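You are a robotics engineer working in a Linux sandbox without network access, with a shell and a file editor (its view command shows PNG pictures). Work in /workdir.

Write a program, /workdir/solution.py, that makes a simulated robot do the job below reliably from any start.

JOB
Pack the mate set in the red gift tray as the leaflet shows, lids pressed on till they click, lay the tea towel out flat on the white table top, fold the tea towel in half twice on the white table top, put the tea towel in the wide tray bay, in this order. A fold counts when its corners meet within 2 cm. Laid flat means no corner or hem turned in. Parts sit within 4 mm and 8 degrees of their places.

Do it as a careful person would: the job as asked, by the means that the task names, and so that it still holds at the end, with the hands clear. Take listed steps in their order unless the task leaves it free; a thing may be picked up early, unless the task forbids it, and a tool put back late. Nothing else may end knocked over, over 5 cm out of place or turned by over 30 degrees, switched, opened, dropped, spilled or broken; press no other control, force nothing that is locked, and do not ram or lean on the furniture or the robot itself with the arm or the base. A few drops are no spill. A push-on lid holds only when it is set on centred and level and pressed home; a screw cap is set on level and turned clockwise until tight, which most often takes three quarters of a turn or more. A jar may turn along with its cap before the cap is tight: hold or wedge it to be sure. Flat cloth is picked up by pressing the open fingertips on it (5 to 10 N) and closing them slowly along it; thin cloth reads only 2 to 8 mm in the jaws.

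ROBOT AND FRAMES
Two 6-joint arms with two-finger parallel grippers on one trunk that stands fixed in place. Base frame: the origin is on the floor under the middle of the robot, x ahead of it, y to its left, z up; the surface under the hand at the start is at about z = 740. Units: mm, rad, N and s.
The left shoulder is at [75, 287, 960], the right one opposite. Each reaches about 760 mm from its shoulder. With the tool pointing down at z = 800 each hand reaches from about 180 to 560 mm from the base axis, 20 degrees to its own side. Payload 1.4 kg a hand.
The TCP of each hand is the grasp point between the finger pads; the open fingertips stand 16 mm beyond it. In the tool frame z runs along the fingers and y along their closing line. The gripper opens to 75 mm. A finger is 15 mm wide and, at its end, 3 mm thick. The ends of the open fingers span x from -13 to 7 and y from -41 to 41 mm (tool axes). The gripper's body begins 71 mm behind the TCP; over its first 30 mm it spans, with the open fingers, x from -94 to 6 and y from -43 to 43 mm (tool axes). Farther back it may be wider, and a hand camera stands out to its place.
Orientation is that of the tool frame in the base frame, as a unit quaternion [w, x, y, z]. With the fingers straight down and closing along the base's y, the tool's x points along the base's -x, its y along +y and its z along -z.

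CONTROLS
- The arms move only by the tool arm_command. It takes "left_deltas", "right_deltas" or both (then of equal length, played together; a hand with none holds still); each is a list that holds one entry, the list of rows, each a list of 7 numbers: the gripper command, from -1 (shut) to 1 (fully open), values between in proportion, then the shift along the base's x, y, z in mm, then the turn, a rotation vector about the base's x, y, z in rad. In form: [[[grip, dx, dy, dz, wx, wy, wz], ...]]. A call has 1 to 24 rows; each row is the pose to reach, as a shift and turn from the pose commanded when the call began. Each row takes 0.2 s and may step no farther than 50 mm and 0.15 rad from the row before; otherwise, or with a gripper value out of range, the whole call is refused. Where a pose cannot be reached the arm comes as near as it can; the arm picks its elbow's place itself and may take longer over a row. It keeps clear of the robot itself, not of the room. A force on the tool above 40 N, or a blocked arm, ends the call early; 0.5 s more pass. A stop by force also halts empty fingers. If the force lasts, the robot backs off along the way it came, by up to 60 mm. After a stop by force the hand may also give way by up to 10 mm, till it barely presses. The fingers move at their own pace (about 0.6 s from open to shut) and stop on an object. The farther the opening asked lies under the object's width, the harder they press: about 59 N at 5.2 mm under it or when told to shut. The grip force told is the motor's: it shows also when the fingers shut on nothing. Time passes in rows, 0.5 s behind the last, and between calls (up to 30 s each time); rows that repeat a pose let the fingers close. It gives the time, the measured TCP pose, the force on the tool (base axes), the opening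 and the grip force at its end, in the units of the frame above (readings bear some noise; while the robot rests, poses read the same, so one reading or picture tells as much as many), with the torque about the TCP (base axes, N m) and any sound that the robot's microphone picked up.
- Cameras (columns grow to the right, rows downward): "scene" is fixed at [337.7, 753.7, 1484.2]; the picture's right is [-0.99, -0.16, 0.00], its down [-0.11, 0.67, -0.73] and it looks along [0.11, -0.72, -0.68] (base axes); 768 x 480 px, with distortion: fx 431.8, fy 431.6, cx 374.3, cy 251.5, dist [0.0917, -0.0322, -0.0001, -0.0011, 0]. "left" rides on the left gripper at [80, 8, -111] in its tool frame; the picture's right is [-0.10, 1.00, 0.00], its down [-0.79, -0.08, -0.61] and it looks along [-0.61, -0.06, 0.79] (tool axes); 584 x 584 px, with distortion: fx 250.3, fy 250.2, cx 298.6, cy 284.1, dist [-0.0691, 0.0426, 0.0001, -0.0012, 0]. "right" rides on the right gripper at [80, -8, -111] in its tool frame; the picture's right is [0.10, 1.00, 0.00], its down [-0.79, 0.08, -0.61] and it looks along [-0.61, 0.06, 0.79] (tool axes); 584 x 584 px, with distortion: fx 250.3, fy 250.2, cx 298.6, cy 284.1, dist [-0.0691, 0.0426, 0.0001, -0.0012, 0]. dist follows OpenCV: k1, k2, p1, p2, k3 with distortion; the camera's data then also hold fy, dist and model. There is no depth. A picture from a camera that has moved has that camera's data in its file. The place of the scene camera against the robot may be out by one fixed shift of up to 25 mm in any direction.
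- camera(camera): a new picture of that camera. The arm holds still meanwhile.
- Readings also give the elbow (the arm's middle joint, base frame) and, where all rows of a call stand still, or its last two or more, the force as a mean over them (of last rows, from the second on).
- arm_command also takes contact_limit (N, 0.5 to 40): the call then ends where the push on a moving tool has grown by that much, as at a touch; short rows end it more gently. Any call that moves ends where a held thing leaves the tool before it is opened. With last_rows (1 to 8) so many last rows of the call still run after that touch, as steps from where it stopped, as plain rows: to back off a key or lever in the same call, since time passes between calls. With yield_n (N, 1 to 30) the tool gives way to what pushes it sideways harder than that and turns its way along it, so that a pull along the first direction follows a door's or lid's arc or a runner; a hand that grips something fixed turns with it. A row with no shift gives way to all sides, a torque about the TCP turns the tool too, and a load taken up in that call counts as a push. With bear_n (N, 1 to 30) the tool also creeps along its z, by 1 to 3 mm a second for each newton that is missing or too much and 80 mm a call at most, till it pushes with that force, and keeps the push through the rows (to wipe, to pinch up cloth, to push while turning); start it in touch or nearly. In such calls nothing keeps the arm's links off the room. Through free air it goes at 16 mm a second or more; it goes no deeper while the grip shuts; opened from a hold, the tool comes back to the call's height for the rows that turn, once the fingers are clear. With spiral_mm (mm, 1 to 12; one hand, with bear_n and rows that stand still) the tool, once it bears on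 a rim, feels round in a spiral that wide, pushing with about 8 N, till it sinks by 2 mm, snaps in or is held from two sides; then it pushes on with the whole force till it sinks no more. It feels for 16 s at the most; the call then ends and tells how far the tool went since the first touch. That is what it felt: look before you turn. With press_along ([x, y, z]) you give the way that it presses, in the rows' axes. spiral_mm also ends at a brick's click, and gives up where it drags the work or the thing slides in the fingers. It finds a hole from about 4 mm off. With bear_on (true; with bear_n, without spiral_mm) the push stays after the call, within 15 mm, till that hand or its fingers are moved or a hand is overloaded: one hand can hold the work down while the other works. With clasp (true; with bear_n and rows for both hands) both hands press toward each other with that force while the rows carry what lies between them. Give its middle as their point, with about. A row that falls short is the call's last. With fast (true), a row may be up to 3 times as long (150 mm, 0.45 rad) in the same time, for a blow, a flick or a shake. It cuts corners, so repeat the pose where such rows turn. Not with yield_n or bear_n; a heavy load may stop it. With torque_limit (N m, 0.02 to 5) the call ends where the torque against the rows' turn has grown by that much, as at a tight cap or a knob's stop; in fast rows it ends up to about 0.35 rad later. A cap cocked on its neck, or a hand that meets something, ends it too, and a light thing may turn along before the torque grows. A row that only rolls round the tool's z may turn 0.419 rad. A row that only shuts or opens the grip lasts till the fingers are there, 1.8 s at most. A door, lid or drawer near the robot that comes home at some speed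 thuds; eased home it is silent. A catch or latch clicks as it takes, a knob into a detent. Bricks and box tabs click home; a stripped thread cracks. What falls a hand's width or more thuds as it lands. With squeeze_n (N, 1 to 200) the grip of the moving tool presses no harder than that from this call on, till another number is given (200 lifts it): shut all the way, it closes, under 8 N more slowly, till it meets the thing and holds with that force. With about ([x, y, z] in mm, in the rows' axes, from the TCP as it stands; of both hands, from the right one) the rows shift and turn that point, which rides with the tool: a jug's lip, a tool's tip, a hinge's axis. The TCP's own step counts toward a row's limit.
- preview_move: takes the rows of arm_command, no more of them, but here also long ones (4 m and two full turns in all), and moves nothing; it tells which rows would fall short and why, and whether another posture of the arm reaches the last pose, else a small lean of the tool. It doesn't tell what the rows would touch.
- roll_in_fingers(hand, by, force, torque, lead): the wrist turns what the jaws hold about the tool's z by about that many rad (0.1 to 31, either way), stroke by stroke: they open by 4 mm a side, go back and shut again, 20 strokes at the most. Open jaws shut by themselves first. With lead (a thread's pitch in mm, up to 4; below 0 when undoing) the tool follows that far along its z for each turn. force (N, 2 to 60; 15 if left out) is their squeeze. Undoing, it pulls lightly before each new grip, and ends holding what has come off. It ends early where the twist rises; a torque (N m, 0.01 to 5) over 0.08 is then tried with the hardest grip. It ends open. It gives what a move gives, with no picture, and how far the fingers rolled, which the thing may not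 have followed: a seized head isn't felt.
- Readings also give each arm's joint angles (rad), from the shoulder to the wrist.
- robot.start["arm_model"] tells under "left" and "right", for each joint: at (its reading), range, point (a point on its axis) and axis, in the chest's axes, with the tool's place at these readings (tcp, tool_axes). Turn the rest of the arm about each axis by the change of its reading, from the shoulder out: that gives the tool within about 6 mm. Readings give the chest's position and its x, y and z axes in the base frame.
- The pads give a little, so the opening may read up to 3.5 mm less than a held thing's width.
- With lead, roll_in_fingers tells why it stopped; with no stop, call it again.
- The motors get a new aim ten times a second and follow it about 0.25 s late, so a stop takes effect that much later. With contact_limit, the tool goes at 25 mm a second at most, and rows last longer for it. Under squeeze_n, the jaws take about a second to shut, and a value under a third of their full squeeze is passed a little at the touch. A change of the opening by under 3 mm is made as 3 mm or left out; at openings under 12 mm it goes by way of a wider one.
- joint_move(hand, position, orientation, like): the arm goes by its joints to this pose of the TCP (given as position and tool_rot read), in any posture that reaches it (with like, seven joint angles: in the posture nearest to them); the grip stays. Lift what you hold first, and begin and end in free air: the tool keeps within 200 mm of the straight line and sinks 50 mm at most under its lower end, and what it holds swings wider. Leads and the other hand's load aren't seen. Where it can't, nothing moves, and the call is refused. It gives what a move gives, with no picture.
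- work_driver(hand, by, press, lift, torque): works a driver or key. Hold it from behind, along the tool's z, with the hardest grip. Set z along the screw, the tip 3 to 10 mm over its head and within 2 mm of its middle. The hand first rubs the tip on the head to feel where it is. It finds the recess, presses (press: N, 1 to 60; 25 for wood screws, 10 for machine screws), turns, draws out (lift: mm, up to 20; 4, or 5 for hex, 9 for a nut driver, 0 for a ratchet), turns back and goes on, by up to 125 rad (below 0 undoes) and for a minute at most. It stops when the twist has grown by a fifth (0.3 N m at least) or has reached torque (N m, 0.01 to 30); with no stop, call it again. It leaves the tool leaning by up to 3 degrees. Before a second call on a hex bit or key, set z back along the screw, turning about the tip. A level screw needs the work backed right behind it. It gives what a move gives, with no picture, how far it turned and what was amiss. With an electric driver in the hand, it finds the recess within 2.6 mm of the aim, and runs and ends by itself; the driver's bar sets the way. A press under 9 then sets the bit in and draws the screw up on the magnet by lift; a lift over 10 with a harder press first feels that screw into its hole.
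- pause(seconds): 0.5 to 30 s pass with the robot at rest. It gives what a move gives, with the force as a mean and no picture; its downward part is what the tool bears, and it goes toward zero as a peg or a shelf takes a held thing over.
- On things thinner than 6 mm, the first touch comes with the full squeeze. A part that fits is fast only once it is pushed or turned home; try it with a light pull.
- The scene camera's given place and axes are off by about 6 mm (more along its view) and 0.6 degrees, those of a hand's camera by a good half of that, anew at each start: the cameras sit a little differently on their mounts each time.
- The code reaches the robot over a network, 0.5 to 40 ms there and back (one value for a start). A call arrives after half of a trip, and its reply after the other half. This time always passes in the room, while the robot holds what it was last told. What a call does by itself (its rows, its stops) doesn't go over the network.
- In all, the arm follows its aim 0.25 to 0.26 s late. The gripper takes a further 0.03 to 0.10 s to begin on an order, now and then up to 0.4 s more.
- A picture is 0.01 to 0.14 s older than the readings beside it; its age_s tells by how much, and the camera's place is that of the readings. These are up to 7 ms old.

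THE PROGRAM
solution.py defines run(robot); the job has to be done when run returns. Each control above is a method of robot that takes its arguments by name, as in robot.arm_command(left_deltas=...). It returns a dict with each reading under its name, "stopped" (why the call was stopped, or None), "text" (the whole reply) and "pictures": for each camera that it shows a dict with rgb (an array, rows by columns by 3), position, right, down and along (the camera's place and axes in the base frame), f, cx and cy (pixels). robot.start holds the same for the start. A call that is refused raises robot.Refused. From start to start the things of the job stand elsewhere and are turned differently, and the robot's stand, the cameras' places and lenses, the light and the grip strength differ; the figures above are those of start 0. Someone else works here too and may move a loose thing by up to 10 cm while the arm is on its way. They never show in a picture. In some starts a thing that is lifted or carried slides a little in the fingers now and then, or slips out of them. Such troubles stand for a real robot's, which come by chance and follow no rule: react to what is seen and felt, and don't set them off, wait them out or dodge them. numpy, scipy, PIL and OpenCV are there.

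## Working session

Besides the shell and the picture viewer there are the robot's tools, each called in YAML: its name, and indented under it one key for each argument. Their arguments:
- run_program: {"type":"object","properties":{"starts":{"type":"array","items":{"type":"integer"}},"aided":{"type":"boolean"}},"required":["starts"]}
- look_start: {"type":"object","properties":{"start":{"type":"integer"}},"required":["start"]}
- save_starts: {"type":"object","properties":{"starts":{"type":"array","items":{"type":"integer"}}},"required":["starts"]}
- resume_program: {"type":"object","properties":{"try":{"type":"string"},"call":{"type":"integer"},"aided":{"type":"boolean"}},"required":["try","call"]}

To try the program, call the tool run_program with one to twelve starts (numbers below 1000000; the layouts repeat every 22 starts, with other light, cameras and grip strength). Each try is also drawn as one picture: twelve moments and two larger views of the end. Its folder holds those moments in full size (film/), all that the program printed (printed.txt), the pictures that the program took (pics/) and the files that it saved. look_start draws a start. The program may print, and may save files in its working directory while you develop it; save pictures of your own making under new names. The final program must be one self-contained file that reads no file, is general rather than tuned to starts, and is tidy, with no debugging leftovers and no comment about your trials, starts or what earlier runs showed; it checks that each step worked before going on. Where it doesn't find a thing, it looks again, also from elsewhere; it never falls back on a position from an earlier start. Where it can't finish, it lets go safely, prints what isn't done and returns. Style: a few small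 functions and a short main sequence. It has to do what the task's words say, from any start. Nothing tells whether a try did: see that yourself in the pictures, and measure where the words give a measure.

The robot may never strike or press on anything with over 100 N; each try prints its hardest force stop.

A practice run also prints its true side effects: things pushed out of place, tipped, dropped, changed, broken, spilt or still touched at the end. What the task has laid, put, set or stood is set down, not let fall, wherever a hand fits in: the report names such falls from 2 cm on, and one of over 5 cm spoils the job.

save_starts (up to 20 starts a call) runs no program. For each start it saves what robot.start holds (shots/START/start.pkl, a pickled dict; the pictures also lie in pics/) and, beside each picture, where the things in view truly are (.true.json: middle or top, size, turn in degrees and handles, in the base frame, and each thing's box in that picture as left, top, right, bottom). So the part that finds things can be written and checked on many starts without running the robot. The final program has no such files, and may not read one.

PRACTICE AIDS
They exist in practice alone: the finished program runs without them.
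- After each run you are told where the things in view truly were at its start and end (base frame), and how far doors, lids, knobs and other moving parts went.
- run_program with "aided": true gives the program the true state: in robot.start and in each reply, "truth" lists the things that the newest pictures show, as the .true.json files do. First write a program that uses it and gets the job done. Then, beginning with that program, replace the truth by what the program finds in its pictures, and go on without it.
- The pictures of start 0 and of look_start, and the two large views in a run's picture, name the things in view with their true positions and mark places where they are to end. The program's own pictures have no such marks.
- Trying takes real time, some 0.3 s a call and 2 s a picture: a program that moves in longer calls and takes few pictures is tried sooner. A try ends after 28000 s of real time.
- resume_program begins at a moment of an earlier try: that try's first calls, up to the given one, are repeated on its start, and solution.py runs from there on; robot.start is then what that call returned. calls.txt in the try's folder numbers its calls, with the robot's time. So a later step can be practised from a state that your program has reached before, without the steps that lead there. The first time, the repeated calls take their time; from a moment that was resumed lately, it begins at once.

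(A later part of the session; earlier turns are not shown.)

```bash
cd /workdir; cat src/vision.py src/tray.py
```

```text
# ---------------------------------------------------------------- pictures

FINGER_INSIDE = np.array([[-6.0, 0, 15.7], [-31, 0, -19.3]])
FINGER_OUTSIDE = np.array([[6.0, 3.4, 11.9], [6, 7.4, -10.6], [6, 17.8, -35.2]])


def finger_edges(side, opening):
    """The inner and the outer edge of a finger as the camera sees them, in the tool's frame."""
    return [(edge + [0, opening / 2, 0]) * [1, side, 1] for edge in (FINGER_INSIDE, FINGER_OUTSIDE)]


class View:
    """A picture of a hand's camera. The table is about 1 in `rgb`; r, g and b are the logarithms."""

    def __init__(self, arm):
        reply = arm.robot.camera(camera=arm.name)
        picture = reply["pictures"][arm.name]
        point, frame = joined(camera_pose(picture), undone(arm.mount))
        arm.q = inverse(point - arm.foot, frame)
        keep(reply, arm.name, arm)  #D
        self.arm, self.q, self.eye, self.hand = arm, arm.q, arm.eye(), arm.pose()
        self.lens = np.array([[picture["f"], 0, picture["cx"]], [0, picture["fy"], picture["cy"]], [0, 0, 1]])
        self.distortion = np.array(picture["dist"], float)
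        self.rgb = cv2.GaussianBlur(np.array(picture["rgb"], np.float32), (0, 0), 0.8) / np.float32(arm.white)
        self.r, self.g, self.b = np.moveaxis(np.log(self.rgb + 0.02), 2, 0)
        self.free = self.beside_hand()

    def beside_hand(self):
        """Mask of the pixels that the hand does not cover."""
        covered = np.zeros(self.r.shape, np.uint8)
        for side in (1, -1):
            inside, outside = finger_edges(side, self.arm.opening)
            root = [outside[-1] + (outside[-1] - outside[-2]) * 1.2, inside[-1] + [0, 0, -20]]
            shape = self.project(placed(self.hand, np.vstack([inside[::-1], outside, root])))
            cv2.fillPoly(covered, [np.int32(shape)], 1)
        covered = cv2.dilate(covered, np.ones((7, 7)))
        covered[366:, 90:500] = covered[430:] = 1
        return np.pad(1 - covered[3:-3, 3:-3], 3)

    def project(self, points):
        local = placed(undone(self.eye), points)
        flat = local[..., :2] / np.maximum(local[..., 2:], 1.0)
        square = np.minimum((flat ** 2).sum(-1, keepdims=True), 4)
        k1, k2, p1, p2, _ = self.distortion
        bent = flat * (1 + k1 * square + k2 * square ** 2 + 2 * (flat @ [[p2], [p1]])) + square * [p2, p1]
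        return bent * self.lens.diagonal()[:2] + self.lens[:2, 2]

    def ground(self, pixels, z=TABLE):
        """The points at height z that these pixels show."""
        flat = cv2.undistortPoints(np.array(pixels, float).reshape(-1, 1, 2), self.lens, self.distortion)[:, 0]
        rays = np.c_[flat, np.ones(len(flat))] @ self.eye[1].T
        return self.eye[0] + rays * (z - self.eye[0][2]) / np.minimum(rays[:, 2:], -0.05)

    def tint(self, weights):
        return weights[0] * self.r + weights[1] * self.g + weights[2] * self.b

    def hide(self, points):
        """Leaves out the part of the picture that the hull of these points covers."""
        ahead = points[placed(undone(self.eye), points)[:, 2] > 15]
        if len(ahead):
            cv2.fillConvexPoly(self.free, cv2.convexHull(np.int32(self.project(ahead))), 0)

    def shows(self, points):
        return sample(self.free, self.project(points), 0) > 0


def sample(layer, pixels, order=1):
    return map_coordinates(layer, [pixels[..., 1], pixels[..., 0]], order=order)


def ramp(value, low, high):
    return np.clip((value - low) / (high - low), 0, 1)


def line(start, end, count):
    return np.linspace(start, end, count, dtype=float)


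def circle(centre, radius, start=0, end=350, count=36):
    angles = np.radians(np.linspace(start, end, count))
    return centre + radius * np.c_[np.cos(angles), np.sin(angles), 0 * angles]


def find_edge(view, points, layer, reach):
    """Looks across a curve for the step at which the layer rises toward the curve's left."""
    pixels = view.project(points)
    normals = unit(np.gradient(pixels, axis=0)[:, ::-1] * [1, -1])
    offsets = np.arange(-reach - 1.5, reach + 1.51, 0.5)
    across = pixels[:, None] + normals[:, None] * offsets[:, None]
    values, free = sample(layer, across), sample(view.free, across, 0)
    colours = np.dstack([sample(view.rgb[..., channel], across) for channel in range(3)])
    rise = (values[:, 4:] - values[:, :-4]) * free[:, 4:] * free[:, :-4]
    change = length(colours[:, 4:] - colours[:, :-4])
    near = np.abs(np.arange(rise.shape[1]) - rise.argmax(1)[:, None]) <= 2
    best, each = (change * near)[:, 1:-1].argmax(1) + 1, np.arange(len(points))
    before, peak, after = (change[each, best + k] for k in (-1, 0, 1))
    offset = offsets[best + 2] + np.clip((after - before) / (4 * (2 * peak - before - after) + 1e-9), -0.25, 0.25)
    good = (rise[each, best] > 0.1) & (free[each, best - 1] * free[each, best + 5] > 0) & view.shows(points)
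    return pixels + normals * offset[:, None], normals * good[:, None]


def fit(views, outline, guess, spread, reaches=(8, 4, 2)):
    """Moves a thing's pose until its outline lies on the edges in the pictures.

    `outline(view, eye)` gives curves in the thing's own frame, each with the layer to look in.
    `spread` tells how far the pose may be from the guess: three shifts in mm and three turns in degrees.
    Returns the pose and the share of the outline that was found."""
    def pose_for(x):
        return joined(guess, ((x * spread)[:3], turn(np.radians(x * spread)[3:])))

    def misses(x):
        pose = pose_for(x)
        return np.concatenate([((view.project(placed(pose, points)) - pixels) * normals).sum(1)
                               for view, points, pixels, normals in found] + [2 * x])

    x = np.zeros(6)
    for reach in reaches:
        pose, found = pose_for(x), []
        for view in views:
            curves = outline(view, placed(undone(pose), view.eye[0]))
            edges = [(points, *find_edge(view, placed(pose, points), layer, reach)) for points, layer in curves]
            found.append((view, *map(np.vstack, zip(*edges))))
        x = least_squares(misses, x, loss="soft_l1", f_scale=max(0.4, reach / 8), max_nfev=12).x
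    hit = np.concatenate([normals.any(1) for *_, normals in found]) & (np.abs(misses(x)[:-6]) < 1.2)
    shown = sum(view.shows(placed(pose, points)).sum() for view, points, *_ in found)
    FITS.append((found, hit))  #D
    return pose_for(x), hit.sum() / max(shown, len(hit) * 0.6)


def largest_patch(mask):
    count, labels, stats, _ = cv2.connectedComponentsWithStats(np.uint8(mask), connectivity=4)
    return labels == 1 + stats[1:, 4].argmax() if count > 1 else labels > 0


def pixels_of(mask):
    return np.argwhere(mask)[:, ::-1]


# ---------------------------------------------------------------- the tray, and the arms' errors

TRAY_HALF = np.array([150.0, 212.5, 0.0])
TRAY_CORNERS = TRAY_HALF * [[1, 1, 0], [-1, 1, 0], [-1, -1, 0], [1, -1, 0]]
TRAY_FLOOR, TRAY_RIM, RING_TOP, CLIP_TOP = 5.0, 30.5, 26.2, 32.8
RINGS = {"green": (95, -82), "pink": (95, -166), "orange": (5, -82), "cup": (5, -166)}
RING_SIZE = 33.2, 28.2
CLIPS = [(-90, -90.2), (-90, -165.2)]
TRAY_LOOKS = {"right": [(-70, 0, 250, 0, 0), (-30, 20, 230, -85, 0), (-50, 10, 230, -30, 10), (-20, -40, 220, 35, 12),
                        (-10, -20, 260, 5, 15)],
              "left": [(-30, 250, 220, -75, 22), (-50, 200, 210, -50, 20), (30, 210, 190, -100, 22), (0, 160, 220, -75, 20),
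                       (20, 280, 240, -85, 30)]}
BAY = np.array([0.0, 89.0, TRAY_FLOOR])


def tray_red(view):
    return (view.r - view.g > 0.55) & (view.g - view.b < 0.22) & (view.g - view.b > -0.4) & (view.free > 0)


def tray_sides(eye, layer):
    """The tray's silhouette: the foot of the sides that face the eye, the rim of the others."""
    curves = []
    for start, end in zip(TRAY_CORNERS, np.roll(TRAY_CORNERS, -1, 0)):
        middle = (start + end) / 2
        height = 1 if (eye - middle) @ middle > 0 else TRAY_RIM
        curves.append((line(start, end, 42)[1:-1] + height * UP, layer))
    return curves


def tray_outline(view, eye):
    bright, red = view.rgb[..., 1] * 1.5, view.r - view.g
    curves = tray_sides(eye, red)
    for ring in RINGS.values():
        front, top = heading(eye[:2] - ring), at(ring, RING_TOP)
        curves += [(circle(top, RING_SIZE[0]), bright), (circle(top, RING_SIZE[1])[::-1], bright),
                   (circle(at(ring, TRAY_FLOOR), RING_SIZE[0], front - 60, front + 60, 10), -red)]
    for clip in CLIPS:
        for side in (1, -1):
            for start, end in (([15.8, -1.5], [15.8, 1.5]), ([12, 4.2], [9, 4.2]), ([9, -4.2], [12, -4.2])):
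                curves.append((at(clip, CLIP_TOP) + side * line(at(start, 0), at(end, 0), 2), bright))
    return curves


def find_tray(view, near):
    """The tray's pose from a picture that shows most of it within a hand's length of this point, or None."""
    steps = np.arange(-400, 401, 5.0)
    spots = np.stack(np.meshgrid(steps, steps, [0], indexing="ij"), -1)[:, :, 0]
    red = sample((tray_red(view) - 0.4) * view.free, view.project(at(near, TABLE + 25) + spots)).astype(np.float32)
    best = []
    for yaw in np.radians(np.arange(-24, 25, 4)):
        beyond = (np.abs(spots[26:-26, 26:-26] @ about(2, yaw)) - TRAY_HALF)[..., :2].max(-1)
        score = cv2.matchTemplate(red, np.float32(np.where(beyond < 0, 1, -1.0 * (beyond < 35))), cv2.TM_CCORR)
        best.append((score.max(), yaw, steps[54 + np.array(np.unravel_index(score.argmax(), score.shape))]))
    _, yaw, shift = max(best, key=lambda entry: entry[0])
    spread, smooth = [30, 30, 20, 5, 5, 5], cv2.blur(np.float32(tray_red(view)), (5, 5))
    guess = at(near[:2] + shift, TABLE), about(2, yaw)
    guess, _ = fit([view], lambda _, eye: tray_sides(eye, smooth), guess, spread, (24, 12))
    pose, share = fit([view], tray_outline, guess, spread, (10, 6, 3, 2))
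    return pose if share > 0.65 else None


def finger_outline(view, _):
    dark, curves = -2 * view.rgb[..., 0], []
    for side in (1, -1):
        inside, outside = finger_edges(side, view.arm.opening)
        for points in (line(*inside[::-1], 12), line(*outside[:2], 10)[1:-1], line(*outside[1:], 8)[1:]):
            curves.append((points[::-side], dark))
    return curves


def calibrate_camera(arm, views):
    """Finds the camera's place from where it sees the fingers, and its white from the table."""
    shifts, whites = [], []
    for view in views:
        free, view.free = view.free, np.ones_like(view.free)
        pose, share = fit([view], finger_outline, view.hand, [4, 4, 4, 0.5, 0.5, 0.5], (10, 4, 2))
        view.free = free
        shifts += [placed(undone(view.hand), pose[0])] * int(1 + 10 * share ** 4)
        pale = view.rgb[(view.rgb.max(2) < 1.22 * view.rgb.min(2)) & (free > 0) & (view.rgb.max(2) < 1.3)]
        whites.append(pale[pale[:, 1] > np.percentile(pale[:, 1], 50)])
    arm.lens_shift = arm.lens_shift - np.median(shifts, 0)
    arm.white = arm.white * np.median(np.vstack(whites), 0)


def calibrate_arm(arm, sightings, tray):
    """Finds the arm's errors, and the tray's pose unless given, from (joint angles, tray as the camera saw it)."""
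    spread = np.r_[np.radians([1, 1, 1, 3, 3, 3]), 10, 10, 10, np.radians([0.4] * 3)]

    def tray_for(x):
        return tray or (at(x[12:14] * 300, TABLE), about(2, x[14] / 10))

    def misses(x):
        return np.array([(placed(joined(arm.eye(q, x[:12] * spread), seen), TRAY_CORNERS)
                          - placed(tray_for(x), TRAY_CORNERS)).ravel() for q, seen in sightings])

    x, scatter = np.zeros(15), np.full((len(sightings), 1), 10.0)
    for _ in range(4):
        x = least_squares(lambda x: np.r_[(misses(x) / scatter).ravel(), x], x).x
        scatter = 2.5 + (misses(x) ** 2).mean(1, keepdims=True) / 2.5
    arm.errors = x[:12] * spread
    return tray_for(x), np.abs(misses(x)).max(1)


def look_from(arm, point, yaw, tilt):
    move(arm, point, arm.leaned(point, facing(yaw, tilt)), step=45, within=30)
    return View(arm)


def calibrate(arm, tray=None):
    """Looks at the tray from several sides and learns the arm's errors from it. Returns the tray's pose."""
    centre = tray[0] if tray else np.array([330.0, -340.0, TABLE])
    views, sightings = [], []
    for *offset, yaw, tilt in TRAY_LOOKS[arm.name] * 2:
        views.append(look_from(arm, centre + offset, yaw, tilt))
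        seen = find_tray(views[-1], centre)
        say('tray', seen and seen[0], FITS[-1][1].sum() if FITS else '')  #D
        if seen:
            sightings.append((views[-1].q, joined(undone(views[-1].eye), seen)))
            centre = calibrate_arm(arm, sightings, tray)[0][0]
        if len(sightings) == 4:
            calibrate_camera(arm, views)
            found, misses = calibrate_arm(arm, sightings, tray)
            say('cal', found[0], np.degrees(arm.errors[:6]), arm.errors[6:9], arm.lens_shift, misses)  #D
            return found
    raise Trouble(f"the {arm.name} camera does not find the tray")
```

```bash
cd /workdir; cat src/parts.py src/debug.py src/x2.py; cat dev/off.py dev/c1.py dev/g3.py dev/show.py
```

```text
# ---------------------------------------------------------------- the mate set

BOARD_TOP = TABLE + 6
RADIUS = 27.5
HEIGHTS = {"tin": 85.0, "cup": 79.0, "lid": 16.0}
LABEL_EDGES = np.array([2.5, 11.2, 16.8, 74.1])
CUP_PROFILE = np.array([[1.0, 6, 14, 24, 36, 50, 62, 72], [21, 23.5, 26.2, 26.8, 26.8, 26.4, 24.5, 24.6]])
CUP_RIM = np.array([74.0, 25.6, 79, 21.2])
LID_SIZE = np.array([27.5, 0, 16, 27.5, 16, 27])
TINTS = {"green": (-1, 1, 0), "pink": (-0.25, -0.75, 1), "orange": (0.5, 0.5, -1), "cup": (-0.8, 0.7, -0.7)}


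def paint(view, colour):
    """How much each pixel looks like this colour of the set, from 0 to 1."""
    red, yellow = view.r - view.g, view.g - view.b
    if colour == "green":
        return ramp(-red, 0.0, 0.45) * ramp(yellow, 0, 0.2)
    if colour == "pink":
        return ramp(-yellow - 0.25 * red, -0.01, 0.13) * ramp(red, 0.1, 0.3)
    warm = ramp(red, 0.28, 0.48) * ramp(yellow, 0.05, 0.3)
    glowing = np.maximum(ramp(view.r, -0.9, -0.5), ramp(yellow, 0.8, 1.1))
    return warm * (glowing if colour == "orange" else 1 - glowing)


def flanks(heights, radii, eye):
    """Where the silhouette of a turned shape touches it: the angle from the eye's side, and both curves."""
    off = np.arccos(np.clip((radii - np.gradient(radii, heights) * (heights - eye[2])) / length(eye[:2]), -1, 1))
    angles = np.arctan2(eye[1], eye[0]) + np.array([off, -off])
    right, left = np.dstack([radii * np.cos(angles), radii * np.sin(angles), [heights] * 2])
    return np.degrees(off), [right, left[::-1]]


def part_outline(kind, colour):
    def outline(view, eye):
        layer, front = view.tint(TINTS[colour]), heading(eye)

        def arc(height, radius, half, middle=front):
            return circle(height * UP, radius, middle - half, middle + half, 16)

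        if kind == "tin":
            off, curves = flanks(np.linspace(20, 70, 14), np.full(14, RADIUS), eye)
            curves += [arc(height, RADIUS, 0.85 * off[0])[::(-1) ** k] for k, height in enumerate(LABEL_EDGES)]
        elif kind == "lid":
            off = np.degrees(np.arccos(min(1, LID_SIZE[0] / length(eye[:2]))))
            curves = [arc(LID_SIZE[1], LID_SIZE[0], off), arc(LID_SIZE[2], LID_SIZE[3], 90 - off / 2, front + 90 + off / 2),
                      arc(LID_SIZE[2], LID_SIZE[3], 90 - off / 2, front - 90 - off / 2)]
            return [(points, layer) for points in curves] + [(arc(LID_SIZE[4], LID_SIZE[5], 0.8 * off), view.g)]
        else:
            heights = np.linspace(1, 70, 24)
            radii = CubicSpline(*CUP_PROFILE)(heights)
            off, curves = flanks(heights, radii, eye)
            curves += [arc(heights[0], radii[0], off[0]), arc(*CUP_RIM[:2], 55)[::-1]]
            return [(points, layer) for points in curves] + [(circle(CUP_RIM[2] * UP, CUP_RIM[3]), -view.g)]
        return [(points, layer) for points in curves]

    return outline


def spot(view, kind, colour, near, reach):
    """The pose of an upright part that stands within reach of a point, or None."""
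    steps = np.arange(-reach, reach + 1, 4.0)
    spots = at(near, BOARD_TOP) + np.stack(np.meshgrid(steps, steps, [0]), -1).reshape(-1, 3)
    front = unit((view.eye[0] - spots) * [1, 1, 0])
    axes = np.stack([front, np.cross(UP, front), 0 * front + UP], 1)
    if kind == "lid":
        inside = np.vstack([circle(16 * UP, 20, 0, 315, 8), circle(6 * UP, 26, -40, 40, 3), [[0, 0, 16]]])
        outside = np.vstack([circle(16 * UP, 38, 90, 270, 7), circle(0 * UP, 38, -60, 60, 5)])
    else:
        inside = np.vstack([circle(height * UP, 24, -55, 55, 3) for height in (9, 25, 58, 68)])
        outside = [[0, y, z] for y in (-38, 38) for z in (20, 40, 60)] + [[42, -15, 0], [42, 15, 0], [-40, 0, 90]]
    layer = (paint(view, colour) - 0.3) * view.free
    score = [sample(layer, view.project(spots[:, None] + np.array(points) @ axes)).mean(1) for points in (inside, outside)]
    score = score[0] - score[1]
    guess = spots[score.argmax()], np.eye(3)
    pose, share = fit([view], part_outline(kind, colour), guess, [10, 10, 2, 4, 4, 0], (8, 5, 3, 2))
    SCORE[:] = score.max(), share  #D
    return pose if score.max() > 0.45 and share > 0.5 else None


def hand_balls(gap):
    """Balls that cover the fingers, the body and the camera of a hand: centres in the tool's frame, and radii."""
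    half = gap / 2
    balls = [(x, side * y, z, radius) for side in (1, -1) for x, y, z, radius in (
        (4, half, 12, 4), (-4, half, 12, 4), (2, half + 2, -3, 4), (-14, half + 2, -3, 4), (0, half + 5, -22, 7),
        (-26, half + 5, -22, 7), (-4, half + 11, -42, 10), (-38, half + 11, -42, 10), (-10, 30, -84, 17),
        (-45, 30, -84, 17), (-80, 30, -84, 17), (-20, 50, -115, 25), (-70, 50, -115, 25), (80, 14, -120, 28), (35, 0, -125, 25))]
    return np.array(balls)[:, :3], np.array(balls)[:, 3]


def clearance(pose, gap, obstacles):
    """How far the hand stays from the table and from upright cylinders, given as the middles of their tops."""
    centres, radii = hand_balls(gap)
    offsets = placed(pose, centres)[:, None] - np.reshape(obstacles, (-1, 3))
    apart = np.hypot(np.maximum(length(offsets[..., :2]) - RADIUS, 0), np.maximum(offsets[..., 2], 0))
    return (np.c_[apart, placed(pose, centres)[:, 2] - TABLE + 8].min(1) - radii).min()


def handiest(arm, poses, gap, obstacles, lift):
    """Of these poses of the hand, the least awkward one that is in reach and clear of the obstacles."""
    def cost(pose):
        joints = np.degrees(arm.joints(*pose))
        lean = np.degrees(np.arccos(-pose[1][2, 2]))
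        return lean + 0.15 * abs(joints[5]) + 0.2 * abs(joints[4]) + 4 * max(0, 12 - clearance(pose, gap, obstacles))

    poses = [(p, f) for p, f in poses if arm.reaches(p, f, 0.06) and arm.reaches(p + lift * UP, f)]
    if not poses:
        raise Trouble(f"out of the {arm.name} hand's reach")
    return min(poses, key=cost)


import pickle, time, traceback
np.set_printoptions(precision=1, suppress=True, linewidth=200)
LOG = open("log.txt", "w")
PICS = []
FITS = []
SCORE = [0, 0]
TRUTH = {}
T0 = time.time()
def say(*a):
    print(*a, file=LOG, flush=True)
def note(reply, rows, first, options):
    for arm, poses in rows.items():
        p, R = poses[min(first + 23, len(poses) - 1)]
        say(f"  t{reply['time_s']:.1f} r{time.time()-T0:.0f} {arm.name[0]} n{len(poses)}", p, 'e', arm.point - p, np.degrees(turn_vector(arm.frame @ R.T)), 'F', arm.force, 'op', arm.opening, options or '', reply['stopped'] or '')
    extra = [l for l in reply['text'].split('\n') if not l.startswith(('left_', 'right_', 'chest', 'time_s')) and 'joints allow' not in l]
    if extra: say('    >>', extra)
TAG = ['']
def keep(reply, name, arm=None, tag=''):
    tag = tag or TAG[0]; del FITS[:]
    p = reply['pictures'][name]
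    for t in reply.get('truth') or []: TRUTH[t['name']] = t
    PICS.append(dict(cam=name, tag=tag, taken=reply.get('taken'), pic={k: (cv2.imencode('.png', np.array(p[k]))[1] if k == 'rgb' else p[k]) for k in p.keys()}, truth=reply.get('truth'),
        arm=arm and {k: v for k, v in arm.__dict__.items() if k != 'robot'}))
    t = TRUTH.get('tea towel')
    say('PIC', len(PICS) - 1, name, tag, *((np.array(t['own_corners']).astype(int).tolist(), t['lies_open'], t['top_z']) if t and (tag.startswith('T') or name == 'scene') else ()))
def shot(robot, name, arm=None, tag='T'):
    keep(robot.camera(camera=name), name, arm, tag)
def corners():
    return np.array(TRUTH['tea towel']['own_corners'])
def run(robot):
    try:
        main(robot)
    except Exception:
        say(traceback.format_exc()); print(traceback.format_exc()[-150:])
    pickle.dump(PICS, open('log.pkl', 'wb'))


NAMES = {("tin", "green"): "green yerba tin", ("tin", "pink"): "pink sugar tin", ("tin", "orange"): "orange coffee tin", ("cup", "cup"): "wooden mate cup",
         ("lid", "green"): "green tin lid", ("lid", "pink"): "pink tin lid", ("lid", "orange"): "orange tin lid"}
def true(name): return np.array(TRUTH[name]['centre'], float)
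def see(arm, tag):
    TAG[0] = tag; return View(arm)
def main(robot):
    L, R = Arm(robot, 'left'), Arm(robot, 'right')
    TAG[0] = 'cal'
    tray = calibrate(R)
    move(R, [330, -580, 1000], facing(-30, 10))
    calibrate(L, tray)
    move(L, [300, 250, 1000], facing(0, 10))
    ct, cy = np.array(TRUTH['red gift tray']['centre'], float), 0
    conv = lambda p: placed(tray, np.array(p) - at(ct, TABLE))
    TAG[0] = 'survey'
    for dy, yaw in ((-100, 12), (100, -12)):
        look_from(R, placed(tray, [130, dy, 230]), yaw, 32)
    tops = {k: conv(true(n)) + UP * HEIGHTS[k[0]] / 2 for k, n in NAMES.items()}
    for key in [("tin", "green"), ("tin", "pink"), ("tin", "orange"), ("lid", "green"), ("lid", "pink"), ("lid", "orange"), ("cup", "cup")]:
        kind, colour = key; n = NAMES[key]; H = HEIGHTS[kind]; depth = -5 if kind == 'lid' else 22
        others = [p for k, p in tops.items() if k != key]
        top = tops[key]
        p, F = handiest(R, [(top - depth * UP, facing(R.bearing(top) + y, t)) for y in range(-60, 61, 10) for t in range(0, 52, 4)], 70, others, 70)
        say(n, top, 'yaw', heading(-F[:, 0]), 'tilt', np.degrees(np.arccos(-F[2, 2])), 'clear', clearance((p, F), 70, others))
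        R.gap = 70
        hover = at(p, top[2] + 50) - 25 * unit(at(-F[:, 0], 0))
        travel({R: [(at(R.point, max(R.point[2], 880)), R.frame), (at(hover, max(hover[2], 880)), R.leaned(at(hover, max(hover[2], 880)), F)), (hover, F)]})
        see(R, 'hover ' + n); top = conv(true(n)) + UP * H / 2; p = top - depth * UP
        move(R, at(p, top[2] + 22), F, within=3); see(R, 'near ' + n)
        move(R, p, F, within=3, step=15); see(R, 'at ' + n)
        fingers({R: 0}, rows=4); see(R, 'shut ' + n)
        move(R, p + 25 * UP, F); see(R, 'up ' + n)
        seat = placed(tray, at(RINGS[colour], TRAY_FLOOR + (85 if kind == 'lid' else RING_TOP)))
        g = seat + (H - depth) * UP
        oth = [q for k, q in tops.items() if k != key and not (kind == 'lid' and k == ('tin', colour))]
        g, G = handiest(R, [(g - (20 if kind != 'lid' else 0) * UP, about(2, np.radians(y)) @ F) for y in range(-90, 91, 10)], 70, oth, 40)
        g = seat + (H - depth) * UP
        z = 850 + H - depth
        travel({R: [(at(p, z), R.leaned(at(p, z), F)), (at(g, z), R.leaned(at(g, z), G)), (g + 25 * UP, G)]})
        goal = (at(ct, 0) + at(RINGS[colour], 0)) if kind != 'lid' else true(NAMES['tin', colour])
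        for h in (14, 7, 5):
            see(R, 'over ' + n); e = at(goal - true(n), 0); dz = true(n)[2] - H / 2 - seat[2]
            say('  err', e, dz, TRUTH[n]['tilt'])
            move(R, R.point + e + (h - dz) * UP, G, within=20, step=10)
        see(R, 'over ' + n); say('  err', goal - true(n))
        play({R: [R.pose()] * 8}, bear_n=10 if kind != 'lid' else 25, press_along=[0, 0, -1], **({'spiral_mm': 4} if kind != 'lid' else {}))
        see(R, 'in ' + n); say('  true', true(n) - at(ct, 0), TRUTH[n]['tilt'])
        fingers({R: 68}); see(R, 'open ' + n); say('  true', true(n) - at(ct, 0), TRUTH[n]['tilt'], true('red gift tray'))
        move(R, at(R.point, 880), G); see(R, 'done ' + n)
        tops[key] = conv(true(n)) + UP * H / 2
    n = 'steel drinking straw'; p = conv(true(n)) + 8 * UP
    for t in range(0, 40, 3):
        F = about(1, -np.radians(t)) @ facing(-90)
        if R.reaches(p, F, .05) and R.reaches(p + 60 * UP, F): break
    R.gap = 36
    travel({R: [(at(p, 900), R.leaned(at(p, 900), F)), (p + 60 * UP, F)]}); see(R, 'hover straw')
    move(R, p + 25 * UP, F, within=3); see(R, 'near straw')
    move(R, p, F, within=3); see(R, 'at straw')
    fingers({R: 0}); see(R, 'shut straw')
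    g = placed(tray, at(np.mean(CLIPS, 0), CLIP_TOP + 20)); G = facing(-90)
    travel({R: [(at(p, 890), R.leaned(at(p, 890), F)), (at(g, 890), G), (g + 15 * UP, G)]})
    for k in range(3):
        see(R, 'over straw'); e = at(ct, 0) + at(np.mean(CLIPS, 0), 0) - true(n); say('  err', e, TRUTH[n])
        move(R, at(R.point + e, g[2]), G, within=20)
    see(R, 'over straw')
    play({R: [R.pose()] * 10}, bear_n=15); see(R, 'in straw'); say(TRUTH[n])
    fingers({R: 30}); move(R, at(R.point, 850), G); see(R, 'done straw'); say(TRUTH[n])
    look_from(R, tray[0] + [-50, -60, 240], 0, 0)
"""offline harness: load src parts, rebuild Views from logs"""
import sys,pickle,cv2,glob,types,numpy as np
from mont import mont
np.set_printoptions(precision=1,suppress=True,linewidth=200)
def load(*parts):
    m=types.ModuleType('S');m.FITS=[];m.SCORE=[0,0];m.keep=m.note=lambda *a,**k:None;m.say=lambda *a:None
    for p in parts:exec(compile(open(f'/workdir/src/{p}.py').read(),p+'.py','exec'),m.__dict__)
    return m
class Rob:
    def __init__(s,start):s.start=start;s.pic=None
    def camera(s,camera):return dict(pictures={camera:s.pic})
def start(n):return pickle.load(open(f'/workdir/shots/{n}/start.pkl','rb'))
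def view(S,arm,pic):
    arm.robot.pic=pic;return S.View(arm)
def log(run):
    L=pickle.load(open(glob.glob(f'/workdir/runs/{run}')[0]+'/log.pkl','rb'))
    for e in L:
        if e['pic']['rgb'].ndim<3:e['pic']['rgb']=cv2.imdecode(e['pic']['rgb'],1)
    return L
def replay(S,e):
    arm=S.Arm.__new__(S.Arm);arm.__dict__.update(e['arm']);arm.robot=Rob(None);v=view(S,arm,e['pic']);v.raw=e['pic']['rgb'];return v
def canvas(v,sc=2,gamma=.75):
    im=getattr(v,'raw',v.rgb*190);im=(np.clip(im/255.,0,1)**gamma*255).astype(np.uint8)
    return cv2.resize(im[...,::-1],None,fx=sc,fy=sc,interpolation=cv2.INTER_CUBIC)
def dots(im,uv,sc=2,col=(0,255,255),r=1):
    for u in (np.reshape(uv,(-1,2))+.5)*sc-.5:
        if abs(u).max()<5000:cv2.circle(im,(int(u[0]*16),int(u[1]*16)),int(16*r),col,-1,cv2.LINE_AA,4)
    return im
def drawfit(S,v,pose,sc=2,im=None,k=-1):
    im=canvas(v,sc) if im is None else im;found,hit=S.FITS[k];i=0
    for w,P,px,n in found:
        h=hit[i:i+len(P)];i+=len(P)
        if w is v:uv=v.project(S.placed(pose,P));dots(im,uv[h],sc,(0,255,0));dots(im,uv[~h],sc,(255,0,255))
    return im
def crop(im,uv,r,sc=2):
    u,w=(np.array(uv)*sc).astype(int);r=int(r*sc);return cv2.getRectSubPix(im,(2*r,2*r),(float(u),float(w)))
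def th(e,n):return next((t for t in e['truth'] or [] if t['name']==n),None)
from off import *
import re
S=load('core','vision','tray')
np.set_printoptions(precision=2)
def frame(run):
    t=open(glob.glob(f'/workdir/runs/{run}')[0]+'/log.txt').read();m=re.search(r'^cal \[([^\]]*)\]',t,re.M);return np.array(m.group(1).split(),float)
N={'green yerba tin':('tin','green'),'pink sugar tin':('tin','pink'),'orange coffee tin':('tin','orange'),'wooden mate cup':('cup','cup'),'green tin lid':('lid','green'),'pink tin lid':('lid','pink'),'orange tin lid':('lid','orange')}
def data(run):
    L=log(run);est=frame(run);t0=next(th(e,'red gift tray') for e in L if th(e,'red gift tray'))['centre']
    for e in L:e['d']=est-S.at(t0,740)
    return L
if __name__=='__main__':
  C={};im=np.full((600,900,3),255,np.uint8)
  for s in(0,3,7,12):
    for e in data(f'008_start{s}')[8:]:
        if not e['tag'].startswith(('survey','hover','near','up','done')):continue
        v=replay(S,e)
        for t in e['truth']:
            if t['name'] in N and t['tilt']<12:
                c=t['centre']+e['d'];u=S.unit(S.at(v.eye[0]-c,0));k=N[t['name']]
                P=c+np.array([u*27+[0,0,z] for z in(-15,15,20)]) if k[0]!='lid' else S.circle(c+[0,0,8],12,count=6)
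                if v.shows(P).all():
                    uv=v.project(P);C.setdefault(k,[]).append([np.median(S.sample(l,uv)) for l in(v.r-v.g,v.g-v.b,v.r)])
            if t['name']=='mate set board':
                P=np.array([t['centre']+e['d']+[-72,y,-12] for y in(-190,-30,60,130)])
                if v.shows(P).all():C.setdefault(('board',),[]).append([np.median(S.sample(l,v.project(P))) for l in(v.r-v.g,v.g-v.b,v.r)])
        sub=(v.free>0)&(np.random.rand(584,584)<.004)
        for a,b,c in zip((v.r-v.g)[sub],(v.g-v.b)[sub],v.raw[sub]):cv2.circle(im,(int(450+a*250),int(430-b*200)),1,tuple(int(x) for x in c[::-1]),-1)
  for k,c in C.items():print(k,len(c),np.percentile(c,[8,50,92],axis=0).T.round(2).tolist())
  for a in np.arange(-1.5,2.1,.5):cv2.line(im,(int(450+a*250),0),(int(450+a*250),600),(200,200,200));cv2.line(im,(0,int(430-a*200)),(900,int(430-a*200)),(200,200,200))
  cv2.imwrite('../v/a.png',im)
from c1 import *
S=load('core','vision','tray','parts')
np.set_printoptions(precision=1)
exec(open('g1.py').read().split("O[k[0]].append([v,k,(c,np.eye(3)),c])")[1].split('ims=[]')[0])
pc=S.View.tint;cache={}
def paint(v,c):
    if (id(v),c) not in cache:cache[id(v),c]=pc(v,c)
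    return cache[id(v),c]
S.View.tint=paint
O={'tin':[],'cup':[],'lid':[]};TQ=[]
for s in(0,3,7,12):
    for e in data(f'008_start{s}')[8:]:
        if not e['tag'].startswith('over') or 'straw' in e['tag']:continue
        v=replay(S,e);n=e['tag'][5:];t=th(e,n);tr=th(e,'red gift tray');k=N[n]
        if not t or not tr:continue
        free=v.free.copy()
        for o in e['truth']:
            if o['name'] in N:v.hide(np.vstack([S.circle(o['centre']+e['d']+[0,0,z*o['size'][2]/2],31 if o['tilt']<20 else 45) for z in(-1.1,1.1)]))
        tc=S.at(tr['centre'],740);g=(tc+e['d'],S.about(2,.01));p,q=S.fit([v],S.tray_outline,g,[4,4,3,1,1,1],(12,6,3,2));v.free=free;TQ.append((q,*(p[0]-g[0]),*np.degrees(S.turn_vector(p[1]))))
        if q>.55 and t['tilt']<12:
            mid=S.placed(p,t['centre']-tc);O[k[0]].append([v,k,(mid-[0,0,S.HEIGHTS[k[0]]/2],np.eye(3)),mid,t['tilt'],s])
TQ=np.array(TQ);print('tray',np.percentile(TQ[:,0],[10,50]).round(2).tolist(),TQ[:,1:].mean(0),TQ[:,1:].std(0))
ims=[]
for kind,E in O.items():
    H_=S.HEIGHTS[kind]/2*S.UP
    for it in range(5):
        x0=get(kind);A=np.eye(len(x0))*2;b=np.zeros(len(x0));Q=[]
        for o in E:
            v,k,p,c=o[:4];ol=S.part_outline(*k);p,q=S.fit([v],ol,p,[5,5,5,3,3,0],(12,8,4,3) if it<1 else (3,2));o[2]=p;Q.append(q)
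            if q<.4:continue
            _,P,px,n=S.FITS[-1][0][0];eye=S.placed(S.undone(p),v.eye[0])
            def f(x):
                put(kind,x0+x[5:]);P=np.vstack([c[0] for c in ol(v,eye)]);pp=S.joined(p,(x[:3],S.turn([x[3]/50,x[4]/50,0])))
                return np.r_[((v.project(S.placed(pp,P))-px)*n).sum(1),(S.placed(pp,H_)-c)*3,(np.degrees(np.arccos(pp[1][2,2]-1e-4))-max(o[4],.8))]
            z=np.zeros(5+len(x0));r0=f(z);J=np.array([(f(d*.01)-r0)/.01 for d in np.eye(len(z))]).T;f(z)
            w=1/(1+(r0/1.)**2);w[-4:]=1/(1+(r0[-4:]/12)**2);H=J.T@(J*w[:,None]);g=J.T@(w*r0);T=H[5:,:5]@np.linalg.inv(H[:5,:5]);A+=H[5:,5:]-T@H[:5,5:];b+=g[5:]-T@g[:5]
        d=np.array([np.r_[(S.placed(o[2],H_)-o[3])@S.about(2,np.radians(S.heading(-o[0].hand[1][:,0]))),np.degrees(np.arccos(o[2][1][2,2]))-o[4]] for o in E]);print(kind,len(E),get(kind),'share',np.percentile(Q,[10,50]).round(2).tolist(),np.median(d,0),1.5*np.median(abs(d-np.median(d,0)),0))
        put(kind,x0-np.linalg.solve(A,b))
    for o in E[::len(E)//6][:6]:
        v,k,p=o[:3];p,q=S.fit([v],S.part_outline(*k),p,[5,5,5,3,3,0],(3,2));ims.append(crop(drawfit(S,v,p),v.project(p[0]+H_),100))
mont(ims,'../v/a.png',6,330)
import sys,pickle,cv2,glob
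from mont import mont
def pics(run):
    L=pickle.load(open(glob.glob(f'/workdir/runs/{run}')[0]+'/log.pkl','rb'))
    for e in L:e['pic']['rgb']=cv2.imdecode(e['pic']['rgb'],1)
    return L
if __name__=='__main__':
    cols,w=int(sys.argv[1]),int(sys.argv[2]);ims=[];labs=[]
    for a in sys.argv[3:]:
        run,_,sel=a.partition(':');L=pics(run)
        if sel in('scene','left','right'):I=[i for i,e in enumerate(L) if e['cam']==sel]
        elif sel.startswith('@'):I=[i for i,e in enumerate(L) if e['tag'].startswith(sel[1:])]
        elif '-' in sel[1:] and ',' not in sel:a,b=sel.split('-');I=range(int(a),min(int(b)+1,len(L)))
        elif sel:I=[int(s)%len(L) for s in sel.split(',')]
        else:I=range(len(L))
        for i in I:
            im=L[i]['pic']['rgb'][...,::-1]
            if L[i]['cam']!='scene':im=im[:400]
            ims.append(im);labs.append(f"{run.split('start')[-1]}:{i} {L[i]['cam'][0]} {L[i]['tag']}")
    mont(ims,'/workdir/v/a.png',cols,w,labs)
```

```bash
cd /workdir; cat dev/g1.py; cat dev/mont.py; cat src/x1.py src/x3.py; ls runs; ls runs/008_start0
```

```text
from c1 import *
S=load('core','vision','tray','parts')
np.set_printoptions(precision=1)
O={'tin':[],'cup':[],'lid':[]}
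for s in(0,3,7,12):
    for e in data(f'008_start{s}')[8:]:
        if not e['tag'].startswith(('hover','near','at','up')):continue
        v=replay(S,e)
        for t in e['truth']:
            if t['name'] in N and t['tilt']<1 and t['centre'][0]>500 and t['foot_top_z'][0]==746:
                k=N[t['name']];c=S.at(t['centre']+e['d'],746)
                if S.length(c-v.eye[0])<260 and v.shows(S.circle(c+[0,0,10],30)).all() and (k[0]=='lid' or v.shows(c[None]+[0,0,60]).all()):O[k[0]].append([v,k,(c,np.eye(3)),c])
def get(kind):return {'tin':S.LABEL_EDGES,'cup':np.r_[S.CUP_PROFILE[1],S.CUP_RIM],'lid':S.LID_SIZE}[kind].copy()
def put(kind,x):
    if kind=='tin':S.LABEL_EDGES=x
    elif kind=='lid':S.LID_SIZE=x
    else:S.CUP_PROFILE[1]=x[:8];S.CUP_RIM=x[8:]
ims=[]
pc=S.View.tint;cache={}
def paint(v,c):
    if (id(v),c) not in cache:cache[id(v),c]=pc(v,c)
    return cache[id(v),c]
S.View.tint=paint
for kind,E in O.items():
    E=E[:45]
    for it in range(5):
        x0=get(kind);A=np.eye(len(x0))*.5;b=np.zeros(len(x0));Q=[]
        for o in E:
            v,k,p,c=o;ol=S.part_outline(*k);p,q=S.fit([v],ol,(S.at(p[0],748.5),np.eye(3)),[10,10,1,.5,.5,0],(8,4,3) if it<3 else (3,2));o[2]=p;Q.append(q)
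            if q<.4:continue
            _,P,px,n=S.FITS[-1][0][0];eye=S.placed(S.undone(p),v.eye[0])
            def f(x):
                put(kind,x0+x[3:]);P=np.vstack([c[0] for c in ol(v,eye)]);return np.r_[((v.project(S.placed(p,P)+x[:3])-px)*n).sum(1),(p[0][2]+x[2]-748.5)*2]
            z=np.zeros(3+len(x0));r0=f(z);J=np.array([(f(d*.01)-r0)/.01 for d in np.eye(len(z))]).T;f(z)
            w=1/(1+(r0/1.)**2);w[-1]=1;H=J.T@(J*w[:,None]);g=J.T@(w*r0);T=H[3:,:3]@np.linalg.inv(H[:3,:3]);A+=H[3:,3:]-T@H[:3,3:];b+=g[3:]-T@g[:3]
        put(kind,x0-np.linalg.solve(A,b))
    d=np.array([o[2][0]-o[3] for o in E]);print(kind,len(E),get(kind).tolist().__repr__() and get(kind),'share',np.percentile(Q,[10,50]).round(2).tolist(),np.median(d,0),d.std(0))
    for o in E[::len(E)//6][:6]:
        v,k,p,c=o;p,q=S.fit([v],S.part_outline(*k),p,[10,10,1,.5,.5,0],(3,2));ims.append(crop(drawfit(S,v,p),v.project(p[0]+[0,0,S.HEIGHTS[kind]/2]),80))
mont(ims,'../v/a.png',6)
import sys,cv2,numpy as np
def mont(files,out,cols=3,w=None,labels=None):
    ims=[cv2.imread(f) if isinstance(f,str) else f for f in files]
    if w: ims=[cv2.resize(i,(w,int(round(i.shape[0]*w/i.shape[1]))),interpolation=cv2.INTER_AREA) for i in ims]
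    H=max(i.shape[0] for i in ims);W=max(i.shape[1] for i in ims)
    rows=(len(ims)+cols-1)//cols
    M=np.zeros((rows*H,cols*W,3),np.uint8)
    for k,i in enumerate(ims):
        i=i.copy()
        lab=labels[k] if labels else (files[k].split('/')[-1][:-4] if isinstance(files[k],str) else str(k))
        cv2.putText(i,str(lab),(4,16),0,0.55,(0,0,0),3);cv2.putText(i,str(lab),(4,16),0,0.55,(0,255,255),1)
        M[k//cols*H:k//cols*H+i.shape[0],k%cols*W:k%cols*W+i.shape[1]]=i
    cv2.imwrite(out,M)
if __name__=='__main__':
    out,cols,w=sys.argv[1],int(sys.argv[2]),int(sys.argv[3])
    mont(sys.argv[4:],out,cols,w or None)
def level(arm, p, yaw):
    for t in range(0, 60, 3):
        if arm.reaches(at(p, 760), facing(yaw, t), .03) and arm.reaches(at(p, 830), facing(yaw, t)): return facing(yaw, t)
    raise Trouble(f'no level pose {p} {yaw}')
def tip(R): return R @ [-3, 0, 16]
def pinch(spots, gap=36, high=860):
    P = {a: (at(p, TABLE) - tip(R), R) for a, (p, R) in spots.items()}
    fingers({a: gap for a in P})
    travel({a: [(at(p, high), a.leaned(at(p, high), R)), (p + 25 * UP, R)] for a, (p, R) in P.items()}, within=3)
    for a, (p, R) in P.items():
        shot(a.robot, a.name, a)
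        move(a, p + 4 * UP, R, step=10, within=20)
        play({a: [a.pose()] * 3}, bear_n=7)
        fingers({a: 0}, rows=6, bear_n=7)
        shot(a.robot, a.name, a)
        move(a, p + 12 * UP, R, within=6)
def carry(paths, yaws, **kw):
    out = {}
    for a, pts in paths.items():
        out[a] = [(np.array(p, float), a.leaned(np.array(p, float), facing(yaws[a]))) for p in pts]
    return travel(out, **kw)
def main(robot):
    L, R = Arm(robot, 'left'), Arm(robot, 'right')
    shot(robot, 'scene'); shot(robot, 'right', R); shot(robot, 'left', L)
    c = corners(); y0 = TRUTH['red gift tray']['centre'][1] + 212 + 45; x0 = TRUTH['red gift tray']['centre'][0] - 310
    d = unit(c[1] - c[3])
    p1 = c[1] - 15 * d; p3 = c[3] + 15 * d
    yl = heading(d); yr = 75
    pinch({L: (p1, level(L, p1, yl))})
    carry({L: [at(p1, 800), [480, y0 + 400, 800]]}, {L: 0})
    shot(robot, 'scene'); shot(robot, 'left', L); c = corners(); d = unit(c[1] - c[3]); p3 = c[3] + 15 * d
    pinch({R: (p3, level(R, p3, yr))}, high=900)
    Y = {L: 0, R: 30}
    carry({L: [[480, y0 + 450, 900], [450, y0 + 545, 1070]], R: [at(p3, 900), [450, y0, 1070]]}, Y)
    shot(robot, 'scene')
    carry({L: [[520, y0 + 545, 1040]], R: [[520, y0, 1040]]}, Y)
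    carry({L: [[440, y0 + 545, 920], [330, y0 + 545, 820], [230 + x0, y0 + 545, 770]], R: [[440, y0, 920], [330, y0, 820], [230 + x0, y0, 770]]}, Y, step=25)
    shot(robot, 'scene')
    fingers({R: 40})
    carry({R: [at(R.point, 850), [380, y0 + 120, 950]]}, {R: 45}); shot(robot, 'right', R); shot(robot, 'scene')
    c = corners(); d = unit(c[0] - (c[1] + c[3]) / 2); p0 = c[0] - 18 * d
    pinch({R: (p0, level(R, p0, 45))})
    Y = {L: 0, R: 45}
    y0 += 10
    carry({L: [[300, y0 + 500, 900], [400, y0 + 435, 1130]], R: [at(p0 - [30, 40, 0], 900), [400, y0, 1130]]}, Y)
    shot(robot, 'scene')
    carry({L: [[540, y0 + 435, 1110]], R: [[540, y0, 1110]]}, Y)
    carry({L: [[460, y0 + 435, 980], [330, y0 + 435, 840], [210 + x0, y0 + 435, 765]], R: [[460, y0, 980], [330, y0, 840], [210 + x0, y0, 765]]}, Y, step=25)
    shot(robot, 'scene')
    fingers({R: 40, L: 40})
    carry({R: [at(R.point, 850), [400, y0 + 100, 960]], L: [at(L.point, 850), [420, y0 + 380, 970]]}, {R: 45, L: -10})
    shot(robot, 'right', R); shot(robot, 'left', L); shot(robot, 'scene')


def main(robot):
    R = Arm(robot, 'left'); rng = np.random.default_rng(int(abs(R.q[0]) * 1e4)); D = []
    R.gap = 0
    for k, (p, yaw, t) in enumerate((((400, 420, 775), 15, 0), ((300, 400, 775), -70, 0), ((500, 420, 775), 15, 25))):
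        move(R, at(p, 900), facing(yaw, t), within=30)
        move(R, np.array(p, float), facing(yaw, t), within=30)
        c = forward(R.q + R.lag); c0 = c
        for i, depth in enumerate((5, 10, 15, 20, 25, 30, 40, 50, 60, 70, 60, 60, 60, 60, 60, 60, 40, 30, 20, 10, 0)):
            side = rng.uniform(-1, 1, 6) * (10 <= i < 16)
            new = (c0[0] - depth * UP + side[:3] * [12, 12, 0], turn(side[3:] * .05) @ c0[1])
            row = [-1.0, *map(float, new[0] - c[0]), *map(float, turn_vector(new[1] @ c[1].T))]
            r = robot.arm_command(left_deltas=[[[-1.0] + [v / 2 for v in row[1:]], row, row, row]]); c = new; R.read(r)
            D.append((k, inverse(*c), R.q, R.force, r['left_moment'], r['stopped']))
            say(k, depth, R.point, R.force, np.array(r['left_moment']) * 100, np.degrees(inverse(*c) - R.q), r['stopped'])
        R.lag[:] = 0; move(R, at(p, 900), facing(yaw, t), within=30)
    pickle.dump(D, open('D.pkl', 'wb'))
003_start0
004_start0
005_start17
005_start3
005_start6
006_start0
006_start10
006_start7
007_start0
007_start12
007_start3
007_start7
008_start0
008_start12
008_start3
008_start7
009_start0
009_start3
010_start0
010_start3
calls.txt
film
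film.png
log.pkl
log.txt
pics
printed.txt
solution.py
```

View /workdir/start0/pics/000_scene.png

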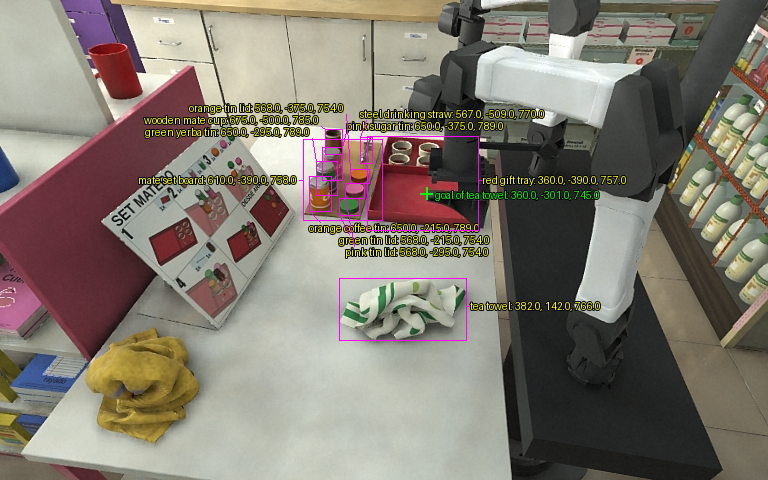

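```bash
cd /workdir/dev; sed -i 's/if q>.55 and/if q>.2 and/' g3.py; time python3 g3.py
```

```text
tray [0.22, 0.34] [-1.3 -3.7  0.9 -0.4 -0.5  0.1] [1.4 1.5 2.  0.5 0.5 0.6]
tin 48 [ 2.5 11.2 16.8 74.1] share [0.71, 0.86] [-0.7 -0.4  0.3 -0.1] [1.  0.4 1.3 0.6]
tin 48 [ 2.1 11.1 16.5 74.3] share [0.73, 0.87] [-0.6 -0.4  0.5  0.1] [1.1 0.4 1.5 0.6]
tin 48 [ 2.  11.1 16.5 74.3] share [0.71, 0.87] [-0.5 -0.4  0.6  0.1] [1.3 0.4 1.7 0.7]
tin 48 [ 2.  11.1 16.5 74.3] share [0.7, 0.87] [-0.5 -0.4  0.6  0.2] [1.3 0.4 1.7 0.7]
tin 48 [ 2.  11.1 16.5 74.3] share [0.7, 0.87] [-0.6 -0.4  0.6  0.2] [1.3 0.4 1.7 0.7]
cup 13 [21.  23.5 26.2 26.8 26.8 26.4 24.5 24.6 74.  25.6 79.  21.2] share [0.33, 0.55] [-3.5  0.8 -2.  -1. ] [6.2 0.5 1.4 5.4]
cup 13 [22.  24.1 26.4 26.5 26.7 26.5 24.5 24.6 73.9 24.1 78.9 20.5] share [0.36, 0.58] [-2.6  0.7 -1.8  0.3] [5.5 0.7 1.9 3.2]
cup 13 [22.6 24.4 26.3 26.4 26.6 26.8 24.1 24.5 73.9 23.7 78.9 20.1] share [0.37, 0.62] [-1.7  0.6 -1.6  1. ] [4.4 0.6 2.1 2.1]
cup 13 [22.6 24.5 26.1 26.2 26.4 26.7 23.9 24.4 73.9 23.4 79.  20. ] share [0.39, 0.63] [-1.7  0.5 -1.6  1.2] [4.  0.7 2.1 1.7]
cup 13 [23.  24.8 26.1 26.2 26.5 26.6 23.6 24.3 73.8 23.3 78.9 19.9] share [0.39, 0.63] [-1.5  0.5 -1.6  1.4] [4.2 0.8 2.  1.4]
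lid 42 [27.5  0.  16.  27.5 16.  27. ] share [0.38, 0.61] [-1.4 -0.4  0.   0.8] [1.9 0.8 2.4 1.7]
lid 42 [27.9 -1.4 15.5 27.4 15.4 28.2] share [0.52, 0.64] [-0.1 -0.3 -0.4  0.9] [1.7 0.8 2.5 1.1]
lid 42 [27.8 -2.  15.5 27.1 16.4 28.9] share [0.46, 0.62] [-0.1 -0.3 -0.3  1. ] [1.8 0.9 2.9 0.9]
lid 42 [27.8 -1.9 15.6 27.  17.3 29.4] share [0.45, 0.59] [-0.1 -0.2  0.   1.2] [1.8 0.9 2.8 1. ]
lid 42 [27.8 -1.9 15.8 26.8 17.7 29.7] share [0.45, 0.6] [-0.1 -0.3 -0.1  1.2] [1.7 1.  2.4 0.9]
real	0m17.205s
user	0m16.019s
sys	0m1.343s
```

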